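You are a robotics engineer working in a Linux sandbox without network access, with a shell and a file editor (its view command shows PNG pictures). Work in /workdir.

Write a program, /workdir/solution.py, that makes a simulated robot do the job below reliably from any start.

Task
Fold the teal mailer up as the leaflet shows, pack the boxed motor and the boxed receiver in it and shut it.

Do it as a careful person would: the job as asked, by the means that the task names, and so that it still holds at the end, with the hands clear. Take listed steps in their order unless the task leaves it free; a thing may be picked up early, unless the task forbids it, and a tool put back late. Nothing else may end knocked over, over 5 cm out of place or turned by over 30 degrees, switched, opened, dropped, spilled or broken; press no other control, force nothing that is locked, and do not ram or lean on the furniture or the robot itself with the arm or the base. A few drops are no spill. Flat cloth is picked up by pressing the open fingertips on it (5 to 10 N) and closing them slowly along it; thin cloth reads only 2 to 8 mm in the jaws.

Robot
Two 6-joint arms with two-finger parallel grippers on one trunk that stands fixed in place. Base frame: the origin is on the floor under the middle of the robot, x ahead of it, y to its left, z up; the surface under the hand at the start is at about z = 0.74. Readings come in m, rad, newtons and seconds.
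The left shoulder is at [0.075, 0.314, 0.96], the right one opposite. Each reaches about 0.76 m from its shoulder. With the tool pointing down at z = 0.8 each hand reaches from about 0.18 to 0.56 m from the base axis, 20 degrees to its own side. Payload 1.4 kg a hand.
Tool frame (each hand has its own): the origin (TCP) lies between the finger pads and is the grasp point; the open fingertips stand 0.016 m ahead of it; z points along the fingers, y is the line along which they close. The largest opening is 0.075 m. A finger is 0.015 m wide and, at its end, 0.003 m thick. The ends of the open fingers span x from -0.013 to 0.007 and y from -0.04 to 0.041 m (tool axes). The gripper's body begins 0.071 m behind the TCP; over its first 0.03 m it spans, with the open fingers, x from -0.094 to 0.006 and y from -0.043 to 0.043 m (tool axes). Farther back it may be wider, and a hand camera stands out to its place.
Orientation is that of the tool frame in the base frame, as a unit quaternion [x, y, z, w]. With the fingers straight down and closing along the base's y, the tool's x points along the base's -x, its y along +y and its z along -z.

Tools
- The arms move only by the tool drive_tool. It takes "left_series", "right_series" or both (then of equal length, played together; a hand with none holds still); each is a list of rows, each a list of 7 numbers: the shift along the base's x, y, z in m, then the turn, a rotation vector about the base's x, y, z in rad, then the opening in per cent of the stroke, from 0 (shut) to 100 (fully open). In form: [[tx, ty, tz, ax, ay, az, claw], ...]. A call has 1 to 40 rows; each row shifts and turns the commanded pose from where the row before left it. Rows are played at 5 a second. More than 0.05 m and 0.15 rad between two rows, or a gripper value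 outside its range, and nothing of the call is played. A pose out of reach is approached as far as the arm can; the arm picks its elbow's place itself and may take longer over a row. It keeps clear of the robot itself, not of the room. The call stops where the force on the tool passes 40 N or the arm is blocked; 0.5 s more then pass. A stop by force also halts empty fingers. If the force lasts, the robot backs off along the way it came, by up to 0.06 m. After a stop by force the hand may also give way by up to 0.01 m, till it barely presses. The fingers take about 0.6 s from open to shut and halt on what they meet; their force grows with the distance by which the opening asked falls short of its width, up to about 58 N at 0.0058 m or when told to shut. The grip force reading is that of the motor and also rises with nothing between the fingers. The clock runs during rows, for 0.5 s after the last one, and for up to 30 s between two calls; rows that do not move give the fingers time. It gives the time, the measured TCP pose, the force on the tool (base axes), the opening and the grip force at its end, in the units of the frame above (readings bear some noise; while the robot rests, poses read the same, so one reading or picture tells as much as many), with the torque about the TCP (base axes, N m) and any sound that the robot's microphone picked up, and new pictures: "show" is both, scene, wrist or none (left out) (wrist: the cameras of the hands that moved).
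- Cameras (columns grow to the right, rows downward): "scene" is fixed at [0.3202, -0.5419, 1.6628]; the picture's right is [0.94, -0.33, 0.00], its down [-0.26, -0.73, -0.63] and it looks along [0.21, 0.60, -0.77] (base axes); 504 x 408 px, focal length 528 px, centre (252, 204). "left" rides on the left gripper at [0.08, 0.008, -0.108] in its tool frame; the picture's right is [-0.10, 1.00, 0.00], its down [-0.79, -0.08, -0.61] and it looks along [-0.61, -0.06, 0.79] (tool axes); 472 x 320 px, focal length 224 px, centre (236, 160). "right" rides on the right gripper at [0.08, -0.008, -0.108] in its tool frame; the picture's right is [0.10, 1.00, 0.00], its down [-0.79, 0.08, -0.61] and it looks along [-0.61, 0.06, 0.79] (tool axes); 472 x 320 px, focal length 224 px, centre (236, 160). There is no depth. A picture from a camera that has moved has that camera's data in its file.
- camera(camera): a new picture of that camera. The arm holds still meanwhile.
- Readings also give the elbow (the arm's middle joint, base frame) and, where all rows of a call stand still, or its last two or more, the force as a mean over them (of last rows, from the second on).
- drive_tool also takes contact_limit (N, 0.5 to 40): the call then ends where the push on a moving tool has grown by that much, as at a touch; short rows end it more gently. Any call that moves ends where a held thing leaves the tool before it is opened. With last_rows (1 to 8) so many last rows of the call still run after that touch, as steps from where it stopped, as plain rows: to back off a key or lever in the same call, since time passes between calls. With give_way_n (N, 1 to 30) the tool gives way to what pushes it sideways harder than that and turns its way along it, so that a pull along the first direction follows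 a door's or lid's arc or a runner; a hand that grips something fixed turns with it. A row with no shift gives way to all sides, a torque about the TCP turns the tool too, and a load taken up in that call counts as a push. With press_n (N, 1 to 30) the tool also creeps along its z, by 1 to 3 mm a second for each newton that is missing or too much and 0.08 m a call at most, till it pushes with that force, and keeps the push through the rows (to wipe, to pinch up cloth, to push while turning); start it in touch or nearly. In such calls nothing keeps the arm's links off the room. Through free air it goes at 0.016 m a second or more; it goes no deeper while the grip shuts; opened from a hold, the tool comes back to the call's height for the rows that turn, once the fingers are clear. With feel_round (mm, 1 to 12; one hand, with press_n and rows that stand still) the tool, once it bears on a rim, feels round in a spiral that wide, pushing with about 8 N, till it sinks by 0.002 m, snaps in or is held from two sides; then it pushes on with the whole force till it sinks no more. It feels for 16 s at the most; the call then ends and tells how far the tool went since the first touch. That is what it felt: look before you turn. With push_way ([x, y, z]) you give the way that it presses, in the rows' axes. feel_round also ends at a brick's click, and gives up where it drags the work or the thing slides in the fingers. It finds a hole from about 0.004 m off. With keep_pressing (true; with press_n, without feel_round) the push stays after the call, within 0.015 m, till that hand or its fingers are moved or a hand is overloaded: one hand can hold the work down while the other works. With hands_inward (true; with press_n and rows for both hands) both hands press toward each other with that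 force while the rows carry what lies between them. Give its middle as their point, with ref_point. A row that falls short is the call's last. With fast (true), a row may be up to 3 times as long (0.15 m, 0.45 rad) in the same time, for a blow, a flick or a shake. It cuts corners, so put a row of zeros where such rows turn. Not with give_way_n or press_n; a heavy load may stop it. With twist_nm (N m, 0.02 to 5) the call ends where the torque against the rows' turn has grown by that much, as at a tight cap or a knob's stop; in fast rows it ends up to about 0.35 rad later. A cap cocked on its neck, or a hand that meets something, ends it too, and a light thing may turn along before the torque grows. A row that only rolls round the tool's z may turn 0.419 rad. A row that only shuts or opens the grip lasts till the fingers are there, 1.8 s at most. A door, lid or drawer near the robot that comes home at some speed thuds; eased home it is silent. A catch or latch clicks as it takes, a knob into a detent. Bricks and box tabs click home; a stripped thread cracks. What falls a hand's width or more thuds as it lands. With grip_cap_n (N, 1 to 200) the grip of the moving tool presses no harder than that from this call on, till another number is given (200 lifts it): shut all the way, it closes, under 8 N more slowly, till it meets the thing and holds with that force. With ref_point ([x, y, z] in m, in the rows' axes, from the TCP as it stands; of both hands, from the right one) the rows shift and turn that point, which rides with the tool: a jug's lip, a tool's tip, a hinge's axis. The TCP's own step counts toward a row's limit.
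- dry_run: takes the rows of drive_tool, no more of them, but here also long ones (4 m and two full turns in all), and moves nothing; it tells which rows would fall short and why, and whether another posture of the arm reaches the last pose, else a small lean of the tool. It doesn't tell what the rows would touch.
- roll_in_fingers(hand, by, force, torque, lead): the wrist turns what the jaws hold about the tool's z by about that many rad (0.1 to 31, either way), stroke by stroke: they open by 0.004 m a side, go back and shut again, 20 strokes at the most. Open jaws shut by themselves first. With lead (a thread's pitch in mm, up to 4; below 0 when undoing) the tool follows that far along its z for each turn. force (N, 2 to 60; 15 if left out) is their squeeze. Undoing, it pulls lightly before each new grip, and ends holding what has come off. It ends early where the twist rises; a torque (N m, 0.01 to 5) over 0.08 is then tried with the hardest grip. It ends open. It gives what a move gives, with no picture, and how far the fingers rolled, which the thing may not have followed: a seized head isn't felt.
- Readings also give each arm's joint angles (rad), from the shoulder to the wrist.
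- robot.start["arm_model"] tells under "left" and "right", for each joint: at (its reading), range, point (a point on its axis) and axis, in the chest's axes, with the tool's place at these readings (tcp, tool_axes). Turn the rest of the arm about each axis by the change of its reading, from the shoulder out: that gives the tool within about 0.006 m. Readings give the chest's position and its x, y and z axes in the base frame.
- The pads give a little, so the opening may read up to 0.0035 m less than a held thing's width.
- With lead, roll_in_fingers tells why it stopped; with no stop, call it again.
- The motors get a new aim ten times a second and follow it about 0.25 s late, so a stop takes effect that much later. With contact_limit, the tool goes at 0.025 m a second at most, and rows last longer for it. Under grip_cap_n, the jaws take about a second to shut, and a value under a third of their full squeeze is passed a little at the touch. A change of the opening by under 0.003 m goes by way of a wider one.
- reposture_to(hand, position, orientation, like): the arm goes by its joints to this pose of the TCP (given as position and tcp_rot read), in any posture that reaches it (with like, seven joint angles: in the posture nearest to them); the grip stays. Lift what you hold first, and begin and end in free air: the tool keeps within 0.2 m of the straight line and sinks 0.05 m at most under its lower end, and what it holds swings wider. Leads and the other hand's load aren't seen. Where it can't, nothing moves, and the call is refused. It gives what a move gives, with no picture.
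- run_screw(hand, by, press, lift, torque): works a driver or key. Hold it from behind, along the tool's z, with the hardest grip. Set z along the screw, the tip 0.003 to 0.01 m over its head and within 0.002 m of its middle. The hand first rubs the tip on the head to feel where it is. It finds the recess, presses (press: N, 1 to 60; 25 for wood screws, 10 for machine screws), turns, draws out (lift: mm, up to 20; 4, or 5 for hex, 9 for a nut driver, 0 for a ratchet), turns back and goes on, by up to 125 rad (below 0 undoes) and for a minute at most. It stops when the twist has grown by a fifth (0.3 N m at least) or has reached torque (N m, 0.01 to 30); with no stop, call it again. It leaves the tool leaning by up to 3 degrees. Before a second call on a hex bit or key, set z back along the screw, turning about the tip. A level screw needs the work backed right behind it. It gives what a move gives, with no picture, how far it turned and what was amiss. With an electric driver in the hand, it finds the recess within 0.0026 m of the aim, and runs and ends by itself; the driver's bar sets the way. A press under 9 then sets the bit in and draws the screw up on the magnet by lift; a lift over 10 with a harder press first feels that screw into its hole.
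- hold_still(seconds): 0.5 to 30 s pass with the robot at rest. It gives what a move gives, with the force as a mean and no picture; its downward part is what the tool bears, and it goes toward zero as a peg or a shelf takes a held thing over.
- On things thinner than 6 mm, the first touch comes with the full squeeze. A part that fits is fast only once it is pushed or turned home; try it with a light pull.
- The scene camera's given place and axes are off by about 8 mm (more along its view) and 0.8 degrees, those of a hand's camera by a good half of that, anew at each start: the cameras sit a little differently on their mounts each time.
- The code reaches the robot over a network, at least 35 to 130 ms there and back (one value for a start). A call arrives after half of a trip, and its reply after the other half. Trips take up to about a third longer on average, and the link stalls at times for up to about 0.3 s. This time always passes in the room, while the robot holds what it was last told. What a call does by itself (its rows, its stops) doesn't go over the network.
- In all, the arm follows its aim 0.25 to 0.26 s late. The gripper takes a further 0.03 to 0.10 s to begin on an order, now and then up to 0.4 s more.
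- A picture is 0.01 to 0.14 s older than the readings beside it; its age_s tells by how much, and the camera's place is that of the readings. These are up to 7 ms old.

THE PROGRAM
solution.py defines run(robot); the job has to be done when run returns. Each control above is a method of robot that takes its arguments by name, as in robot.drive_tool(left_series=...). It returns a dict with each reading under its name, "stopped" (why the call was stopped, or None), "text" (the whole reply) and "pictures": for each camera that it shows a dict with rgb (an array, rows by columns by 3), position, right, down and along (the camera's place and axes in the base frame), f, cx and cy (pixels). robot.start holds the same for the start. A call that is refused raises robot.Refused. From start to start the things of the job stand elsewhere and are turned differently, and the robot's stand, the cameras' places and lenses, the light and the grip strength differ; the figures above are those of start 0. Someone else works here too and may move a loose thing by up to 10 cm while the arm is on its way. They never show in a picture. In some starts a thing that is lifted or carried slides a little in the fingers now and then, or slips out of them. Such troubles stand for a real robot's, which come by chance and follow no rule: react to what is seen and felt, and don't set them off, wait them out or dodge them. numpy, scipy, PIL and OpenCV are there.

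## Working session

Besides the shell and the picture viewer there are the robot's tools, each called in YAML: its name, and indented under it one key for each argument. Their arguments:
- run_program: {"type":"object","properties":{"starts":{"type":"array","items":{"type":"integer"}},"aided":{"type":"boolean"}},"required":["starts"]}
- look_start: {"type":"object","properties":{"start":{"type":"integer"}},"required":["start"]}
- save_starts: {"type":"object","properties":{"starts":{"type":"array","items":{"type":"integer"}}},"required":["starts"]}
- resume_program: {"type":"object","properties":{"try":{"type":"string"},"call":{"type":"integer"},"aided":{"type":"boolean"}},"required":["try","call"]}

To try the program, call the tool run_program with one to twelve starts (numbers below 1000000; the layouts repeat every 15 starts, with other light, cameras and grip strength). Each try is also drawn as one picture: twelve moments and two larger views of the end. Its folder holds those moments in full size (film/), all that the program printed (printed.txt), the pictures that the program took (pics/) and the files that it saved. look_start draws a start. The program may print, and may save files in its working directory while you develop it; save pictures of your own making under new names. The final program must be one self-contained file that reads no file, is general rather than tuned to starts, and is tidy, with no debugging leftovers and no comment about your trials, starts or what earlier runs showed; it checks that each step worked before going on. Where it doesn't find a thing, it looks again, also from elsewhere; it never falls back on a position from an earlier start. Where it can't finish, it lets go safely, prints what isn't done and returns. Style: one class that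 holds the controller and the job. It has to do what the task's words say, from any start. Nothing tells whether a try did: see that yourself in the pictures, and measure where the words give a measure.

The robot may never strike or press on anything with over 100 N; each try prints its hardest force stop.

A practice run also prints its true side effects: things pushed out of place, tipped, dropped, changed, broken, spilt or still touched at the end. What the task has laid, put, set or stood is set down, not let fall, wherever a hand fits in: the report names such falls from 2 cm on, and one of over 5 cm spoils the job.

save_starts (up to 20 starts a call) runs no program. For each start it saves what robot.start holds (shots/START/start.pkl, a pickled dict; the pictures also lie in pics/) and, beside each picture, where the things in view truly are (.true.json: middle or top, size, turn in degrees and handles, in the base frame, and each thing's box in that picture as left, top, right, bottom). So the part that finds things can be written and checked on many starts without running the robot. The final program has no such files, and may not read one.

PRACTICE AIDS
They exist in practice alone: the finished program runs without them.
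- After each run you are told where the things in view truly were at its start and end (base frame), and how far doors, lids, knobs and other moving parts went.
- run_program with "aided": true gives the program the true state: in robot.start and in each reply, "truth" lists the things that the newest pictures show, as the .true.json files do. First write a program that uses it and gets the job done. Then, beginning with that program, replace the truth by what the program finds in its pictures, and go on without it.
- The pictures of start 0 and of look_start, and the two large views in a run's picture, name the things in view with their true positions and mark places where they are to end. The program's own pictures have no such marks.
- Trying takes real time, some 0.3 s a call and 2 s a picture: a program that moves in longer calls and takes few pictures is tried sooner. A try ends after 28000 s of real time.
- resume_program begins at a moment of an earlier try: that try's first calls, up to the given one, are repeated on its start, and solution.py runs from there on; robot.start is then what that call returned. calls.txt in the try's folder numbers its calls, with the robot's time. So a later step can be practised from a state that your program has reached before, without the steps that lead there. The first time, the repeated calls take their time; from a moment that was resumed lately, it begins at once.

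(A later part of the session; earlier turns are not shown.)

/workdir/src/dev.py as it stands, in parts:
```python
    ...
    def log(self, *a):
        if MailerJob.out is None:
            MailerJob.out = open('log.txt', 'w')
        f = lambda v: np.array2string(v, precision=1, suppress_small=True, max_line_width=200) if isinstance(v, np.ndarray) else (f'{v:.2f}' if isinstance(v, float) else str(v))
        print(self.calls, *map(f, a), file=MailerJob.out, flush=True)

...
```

```bash
cd /workdir; cat > dev/L <<'E'
#!/bin/bash
# L RUN START from to [width]
sed 's/  */ /g; s/\[ /[/g; s/ \]/]/g; s/; the commanded.*one//; s/ [RL][fb]e=[89][^ ]*//g; s/ [RL][ti]=[0-4]\(\.[0-9]\|~[0-9]\)\?\(([0-9])\)\?\b//g' /workdir/runs/$1_start$2/log.txt | awk -v a=$3 -v b=$4 '$1>=a && $1<=b' | cut -c1-${5:-170}
E
chmod +x dev/L; echo 46; dev/L 108 46 25 90; echo 49; dev/L 108 49 25 70
```

```text
46
28 target (395, 0) room [197.7 105. 98.]
28 BOX motor [0, 1, -1] 0.88 [519.4 110.6] 68 err [-11.6 -0.4] 2 z [0.74, 0.76] 
28 BOX receiver [0, 1, -1] 0.74 [387.2 -262.9] 48 err [-9.8 3.1] -0 z [0.74, 0.756] 
32 BOX receiver [0, 1, -1] 0.81 [387.8 -268.4] 49 err [-9.2 -2.4] 1 z [0.74, 0.756] 
34 BOX motor [-1] 1.06 [522.2 111.2] 66 err [-8.8 0.2] 0 z [0.74, 0.76] 
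34 park motor {'side': -1, 'quarter': 3, 'skew': -20, 'width': 46, 'cost': np.float64(2.793088984058308)} [522.2 111.2 1.2] [490. 290. 2.9]
36 BOX motor [-1] 1.09 [522.9 112.3] 66 err [-8.1 1.3] -0 z [0.74, 0.76] 
47 BOX motor none
51 BOX motor [0, 1, -1] 0.96 [483.2 283.6] 167 err [-14.8 -1.4] 1 z [0.74, 0.76] 
53 BOX motor [-1] 0.29 [459.9 294.6] 77 err [-38.1 9.6] 1 z [0.74, 0.76] 
57 BOX motor [0, 1, -1] 0.96 [483.2 283.6] 167 err [-14.8 -1.4] 1 z [0.74, 0.76] 
59 BOX motor [-1] 0.18 [477.7 253.1] 168 err [-20.3 -31.9] 2 z [0.74, 0.76] 
63 BOX motor [0, 1, -1] 0.96 [483.2 283.6] 167 err [-14.8 -1.4] 1 z [0.74, 0.76] 
65 BOX motor none
69 BOX motor [0, 1, -1] 0.96 [483.2 283.6] 167 err [-14.8 -1.4] 1 z [0.74, 0.76] 
69 FAILED lay_out the motor is not where it was seen 
82 END [0.395, -0.004, 0.742] -110.0
49
28 target (405, 0) room [285. 55. 210.]
28 BOX motor [0, 1, -1] 0.94 [437. 206.3] 169 err [-8. -1.7] 2 z [0.74, 0.76] 
28 BOX receiver [0, 1, -1] 0.97 [497. -446.2] 90 err [-3. 8.8] 0 z [0.74, 0.756] 
30 BOX motor [-1] 1.10 [438. 209.6] 77 err [-7. 1.6] -0 z [0.74, 0.76] 
30 park motor {'side': -1, 'quarter': 2, 'skew': -20, 'width': 46, 'cost': np.float64(3.7637228330591013)} [438. 209.6 1.3] [600. 250. 2.9]
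32 BOX motor [-1] 0.55 [435.4 207.4] 171 err [-9.6 -0.6] 4 z [0.74, 0.76] 
34 BOX motor [-1] 1.10 [438.5 209.5] 77 err [-6.5 1.5] -0 z [0.74, 0.76] 
34 park motor {'side': -1, 'quarter': 2, 'skew': -20, 'width': 46, 'cost': np.float64(3.75620144277043)} [438.5 209.5 1.3] [600. 250. 2.9]
36 BOX motor [-1] 0.56 [435.5 206.9] 172 err [-9.5 -1.1] 5 z [0.74, 0.76] 
38 BOX motor [-1] 1.11 [438.3 209.1] 77 err [-6.7 1.1] 0 z [0.74, 0.76] 
38 park motor {'side': -1, 'quarter': 2, 'skew': -20, 'width': 46, 'cost': np.float64(3.7478869162768493)} [438.3 209.1 1.3] [600. 250. 2.9]
40 BOX motor [-1] 0.57 [435.7 207.] 171 err [-9.3 -1.] 4 z [0.74, 0.76] 
42 BOX motor [-1] 1.12 [438.8 208.6] 78 err [-6.2 0.6] 0 z [0.74, 0.76] 
42 park motor {'side': -1, 'quarter': 2, 'skew': -20, 'width': 46, 'cost': np.float64(3.738907521338766)} [438.8 208.6 1.4] [600. 250. 2.9]
44 BOX motor [-1] 0.56 [435.6 207.1] -10 err [-9.4 -0.9] 3 z [0.74, 0.76] 
46 BOX motor [-1] 1.11 [438.7 209.8] 77 err [-6.3 1.8] 0 z [0.74, 0.76] 
46 park motor {'side': -1, 'quarter': 2, 'skew': -20, 'width': 46, 'cost': np.float64(3.7539006939140127)} [438.7 209.8 1.3] [600. 250. 2.9]
48 BOX motor [-1] 0.56 [435.4 207.3] 171 err [-9.6 -0.7] 4 z [0.74, 0.76] 
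50 BOX motor [-1] 1.10 [438.2 207.3] 78 err [-6.8 -0.7] 0 z [0.74, 0.76] 
50 park motor {'side': -1, 'quarter': 2, 'skew': -20, 'width': 46, 'cost': np.float64(3.733860877477088)} [438.2 207.3 1.4] [600. 250. 2.9]
52 BOX motor [-1] 0.57 [435.4 207.1] -9 err [-9.6 -0.9] 4 z [0.74, 0.76] 
54 BOX motor [-1] 1.11 [438.6 209.4] 77 err [-6.4 1.4] 0 z [0.74, 0.76] 
54 park motor {'side': -1, 'quarter': 2, 'skew': -20, 'width': 46, 'cost': np.float64(3.743265440459792)} [438.6 209.4 1.4] [600. 250. 2.9]
56 BOX motor [-1] 0.56 [435.6 207.3] -9 err [-9.4 -0.7] 4 z [0.74, 0.76] 
56 FAILED lay_out the motor could not be put aside 
69 END [0.492, -0.094, 0.741] -33.0
```

```bash
cd /workdir; for s in 47 56; do echo $s; n=$(grep "MARK s5" runs/108_start$s/log.txt | cut -d' ' -f1); dev/L 108 $s 25 75 | grep -E "BOX rec|park"; echo ...; dev/L 108 $s $n 900 150 | sed 's/ [RL][oti]=[^ ]*//g' | head -48; done
```

```text
47
36 BOX receiver [0, 1, -1] 0.89 [539.8 -210.1] 101 err [3.8 0.9] 4 z [0.74, 0.756] 
38 park motor {'side': -1, 'quarter': 3, 'skew': -10, 'width': 46, 'cost': np.float64(2.7568482222537503)} [406.7 308.6 1.2] [500. 290. 2.9]
53 BOX receiver [1] 1.05 [543.8 -216.1] 96 err [7.8 -5.1] -1 z [0.74, 0.756] 
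53 park receiver {'side': 1, 'quarter': 1, 'skew': -20, 'width': 54, 'cost': np.float64(3.2188344316666613)} [543.8 -216.1 1.7] [490. -390. 0.3]
55 BOX receiver [1] 1.07 [543.6 -216.4] 97 err [7.6 -5.4] 0 z [0.74, 0.756] 
66 BOX receiver [1] 0.99 [497.1 -388.1] 16 err [15.1 -2.1] 1 z [0.754, 0.773] 
...
340 LOOK [1, -1] 0.80/363 [419.6 0.2] -89.7 d [-2.4 0.2] front=81 back=83 lid=-22
340 TRY lock the left wall 0 margin 30.4
340 MARK left t=715
340 MARK s5 t=715
342 BOX motor [-1] 1.14 [494.9 289.9] 76 err [8.9 -6.1] 0 z [0.74, 0.76] 
342 pack motor {'side': -1, 'quarter': 3, 'skew': -10, 'width': 46, 'cost': np.float64(2.7080696944601463)}
344 BOX motor [-1] 1.30 [494.9 289.1] 75 err [8.9 -6.9] -1 z [0.74, 0.76] 
349 LOOK [1] 0.84/177 [419.5 2.] -89.6 d [-0.2 1.8] front=81 back=83 lid=-23(-21)
357 BOX motor [-1] 0.78 [417. 33.] 1 err [7. -6.] -0 z [0.743, 0.763] 
361 LOOK [1, -1] 0.83/375 [419.1 1.3] -89.6 d [-0.4 -0.7] front=81 back=83 lid=-23
361 TRY put the motor in the mailer 0 margin 40.1
363 BOX receiver [1] 0.95 [493.6 -385.3] 17 err [11.6 0.7] 2 z [0.754, 0.773] 
363 pack receiver {'side': 1, 'quarter': 2, 'skew': -10, 'width': 36, 'cost': np.float64(2.370564536806346)}
365 BOX receiver [1] 0.91 [498.6 -380.8] 23 err [16.6 5.2] 8 z [0.754, 0.773] 
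369 TRY put the receiver in the mailer 0 margin -310.7
371 BOX receiver [1] 0.92 [494.1 -384.] 18 err [12.1 2.] 4 z [0.754, 0.773] 
371 pack receiver {'side': 1, 'quarter': 2, 'skew': -10, 'width': 36, 'cost': np.float64(2.3759383807006973)}
373 BOX receiver [1] 0.95 [498.9 -381.8] 16 err [16.9 4.2] 0 z [0.754, 0.773] 
377 TRY put the receiver in the mailer 1 margin -311.7
379 BOX receiver [1] 0.98 [497.9 -385.3] 15 err [15.9 0.7] 0 z [0.754, 0.773] 
379 pack receiver {'side': 1, 'quarter': 2, 'skew': -10, 'width': 36, 'cost': np.float64(2.375086847058143)}
381 BOX receiver [1] 0.92 [498.9 -380.3] 24 err [16.9 5.7] 10 z [0.754, 0.773] 
385 TRY put the receiver in the mailer 2 margin -310.2
387 BOX receiver [1] 0.93 [493.4 -384.3] 18 err [11.4 1.7] 3 z [0.754, 0.773] 
387 pack receiver {'side': 1, 'quarter': 2, 'skew': -10, 'width': 36, 'cost': np.float64(2.370832880691256)}
389 BOX receiver [1] 0.65 [508.9 -378.] 20 err [26.9 8.] 5 z [0.754, 0.773] 
394 TRY put the receiver in the mailer 3 margin -308.0
396 BOX receiver [1] 0.69 [481.4 -376.9] 52 err [10.4 0.1] 1 z [0.753, 0.771] 
396 pack receiver {'side': 1, 'quarter': 2, 'skew': -10, 'width': 36, 'cost': np.float64(2.6239086928787527)}
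398 BOX receiver [1] 0.94 [482.9 -366.4] 52 err [11.9 10.6] 1 z [0.753, 0.771] 
402 TRY put the receiver in the mailer 4 margin -296.1
404 BOX receiver [1] 0.95 [481.9 -371.4] 51 err [10.9 5.6] 0 z [0.753, 0.771] 
404 pack receiver {'side': 1, 'quarter': 2, 'skew': -10, 'width': 36, 'cost': np.float64(2.599091028850779)}
406 BOX receiver [1] 0.94 [482.9 -367.4] 52 err [11.9 9.6] 1 z [0.753, 0.771] 
410 TRY put the receiver in the mailer 5 margin -297.1
412 BOX receiver [1] 0.92 [480.4 -372.6] 52 err [9.4 4.4] 1 z [0.753, 0.771] 
412 pack receiver {'side': 1, 'quarter': 2, 'skew': -10, 'width': 36, 'cost': np.float64(2.608780167188253)}
414 BOX receiver [1] 0.92 [482.4 -367.6] 51 err [11.4 9.4] 0 z [0.753, 0.771] 
418 TRY put the receiver in the mailer 6 margin -297.4
420 BOX receiver [1] 0.93 [481. -372.2] 51 err [10. 4.8] 0 z [0.753, 0.771] 
420 pack receiver {'side': 1, 'quarter': 2, 'skew': -10, 'width': 36, 'cost': np.float64(2.6028175701705325)}
422 BOX receiver [1] 0.90 [482.5 -367.3] 52 err [11.5 9.7] 1 z [0.753, 0.771] 
426 TRY put the receiver in the mailer 7 margin -297.1
428 BOX receiver [1] 0.92 [480.6 -372.1] 52 err [9.6 4.9] 1 z [0.753, 0.771] 
428 pack receiver {'side': 1, 'quarter': 2, 'skew': -10, 'width': 36, 'cost': np.float64(2.610923568551299)}
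430 BOX receiver [1] 0.91 [483. -366.9] 52 err [12. 10.1] 1 z [0.753, 0.771] 
434 TRY put the receiver in the mailer 8 margin -296.7
434 FAILED pack put the receiver in the mailer 
56
36 BOX receiver [0, 1, -1] 0.96 [610.5 -226.5] 46 err [9.5 20.5] 2 z [0.74, 0.756] 
38 park motor {'side': -1, 'quarter': 3, 'skew': -10, 'width': 46, 'cost': np.float64(2.6766238839886363)} [513.2 247.6 1.3] [500. 290. 2.9]
53 BOX receiver [1] 1.25 [612.3 -224.7] 49 err [11.3 22.3] 5 z [0.74, 0.756] 
...
321 LOOK [1, -1] 0.57/366 [421.9 3.6] -88.9 d [-0.1 3.6] front=81 back=83 lid=-23(-22)
321 TRY lock the left wall 0 margin 30.5
321 MARK left t=740
321 MARK s5 t=740
323 BOX motor [-1] 1.25 [495.2 290.5] 75 err [-11.8 15.5] 2 z [0.74, 0.76] 
323 pack motor {'side': -1, 'quarter': 3, 'skew': -10, 'width': 46, 'cost': np.float64(2.634002281566693)}
325 BOX motor [-1] 1.30 [495.2 289.] 75 err [-11.8 14.] 2 z [0.74, 0.76] 
330 LOOK [1] 0.70/201 [422.4 4.7] -88.5 d [0.6 1.1] front=80(82) back=83 lid=-23
338 BOX motor [-1] 0.95 [413.8 32.2] 2 err [-2.2 11.2] 2 z [0.743, 0.763] 
342 LOOK [1, -1] 0.61/338 [421.3 5.8] -88.6 d [-1.2 1.1] front=80 back=83 lid=-23(-22)
342 TRY put the motor in the mailer 0 margin 35.2
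344 BOX receiver [1] 1.19 [608.2 -223.9] 46 err [7.2 23.1] 2 z [0.74, 0.756] 
344 pack receiver {'side': 1, 'quarter': 2, 'skew': -30, 'width': 36, 'cost': np.float64(3.085600052301338)}
346 BOX receiver [1] 0.51 [656.7 -250.9] 40 err [-9.3 20.1] -0 z [0.74, 0.756] 
346 TRY put the receiver in the mailer 0 margin -162.4
348 BOX receiver [1] 0.89 [699.6 -252.4] 40 err [8.6 28.6] 3 z [0.74, 0.756] 
351 LOOK [1, -1] 0.60/349 [421. 6.] -88.6 d [-0.2 0.2] front=80 back=84 lid=-23
351 slide mailer -1 (422, np.float64(140.0))
362 LOOK [1, -1] 0.55/287 [405.9 125.4] -92.0 d [-16.1 -14.6] front=80~3 back=83 lid=-23
362 TRY put the receiver in the mailer 1 margin -295.3
365 LOOK [1, -1] 0.55/245 [408.2 122.6] -92.7 d [2.3 -2.8] front=72~5 back=84 lid=-23
365 TRY put the receiver in the mailer 2 margin -289.0
368 LOOK [1, -1] 0.56/245 [407. 123.] -92.5 d [-1.2 0.4] front=73~5 back=84 lid=-23
368 TRY put the receiver in the mailer 3 margin -290.1
371 LOOK [1, -1] 0.54/257 [407.1 123.6] -92.4 d [0.1 0.7] front=73~5 back=84 lid=-23
375 LOOK [1, -1, 0] 0.65/585 [407.7 122.] -92.2 d [0.7 -0.9] front=79 back=84 lid=-24 Rbe=75~3(89)
375 TRY put the receiver in the mailer 4 margin -291.0
378 LOOK [1, -1] 0.53/285 [407. 123.1] -92.1 d [-0.7 1.1] front=74~5 back=84 lid=-24 Rbe=75(89)
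382 LOOK [1, -1, 0] 0.67/578 [407.4 121.1] -92.2 d [-0.3 -1.] front=79 back=84 lid=-25 Rbe=76~3(89) Lw=-3(0)
382 TRY put the receiver in the mailer 5 margin -290.3
385 LOOK [1, -1] 0.60/253 [407.3 122.6] -92.1 d [-0.1 1.6] front=73~5 back=84 lid=-25 Rbe=76 L
385 TRY put the receiver in the mailer 6 margin -292.3
388 LOOK [1, -1] 0.56/254 [405.7 124.1] -92.0 d [-1.6 1.4] front=73~5 back=84 lid=-24 Rbe=75(89)
388 TRY put the receiver in the mailer 7 margin -294.1
391 LOOK [1, -1] 0.59/253 [405.1 124.3] -91.8 d [-0.6 0.2] front=73~5 back=83 lid=-24 Rbe=75(89)
391 TRY put the receiver in the mailer 8 margin -295.1
391 FAILED pack put the receiver in the mailer 
404 END [0.411, 0.109, 0.741] -94.0
```

```bash
cd /workdir; ls; wc -l src/*
```

```text
dev
pics
runs
shots
solution.py
src
start0
    175 src/0_head.py
    244 src/1_arm.py
    357 src/2_see.py
    126 src/3_cal.py
    267 src/4_boxes.py
    144 src/4_lay.py
     69 src/5_tools.py
    179 src/6_walls.py
    148 src/7_sides.py
    124 src/8_lid.py
    201 src/8_run.py
      3 src/9_tail.py
    119 src/dev.py
     10 src/ed.py
     26 src/mk.py
      0 src/x
   2192 total
```

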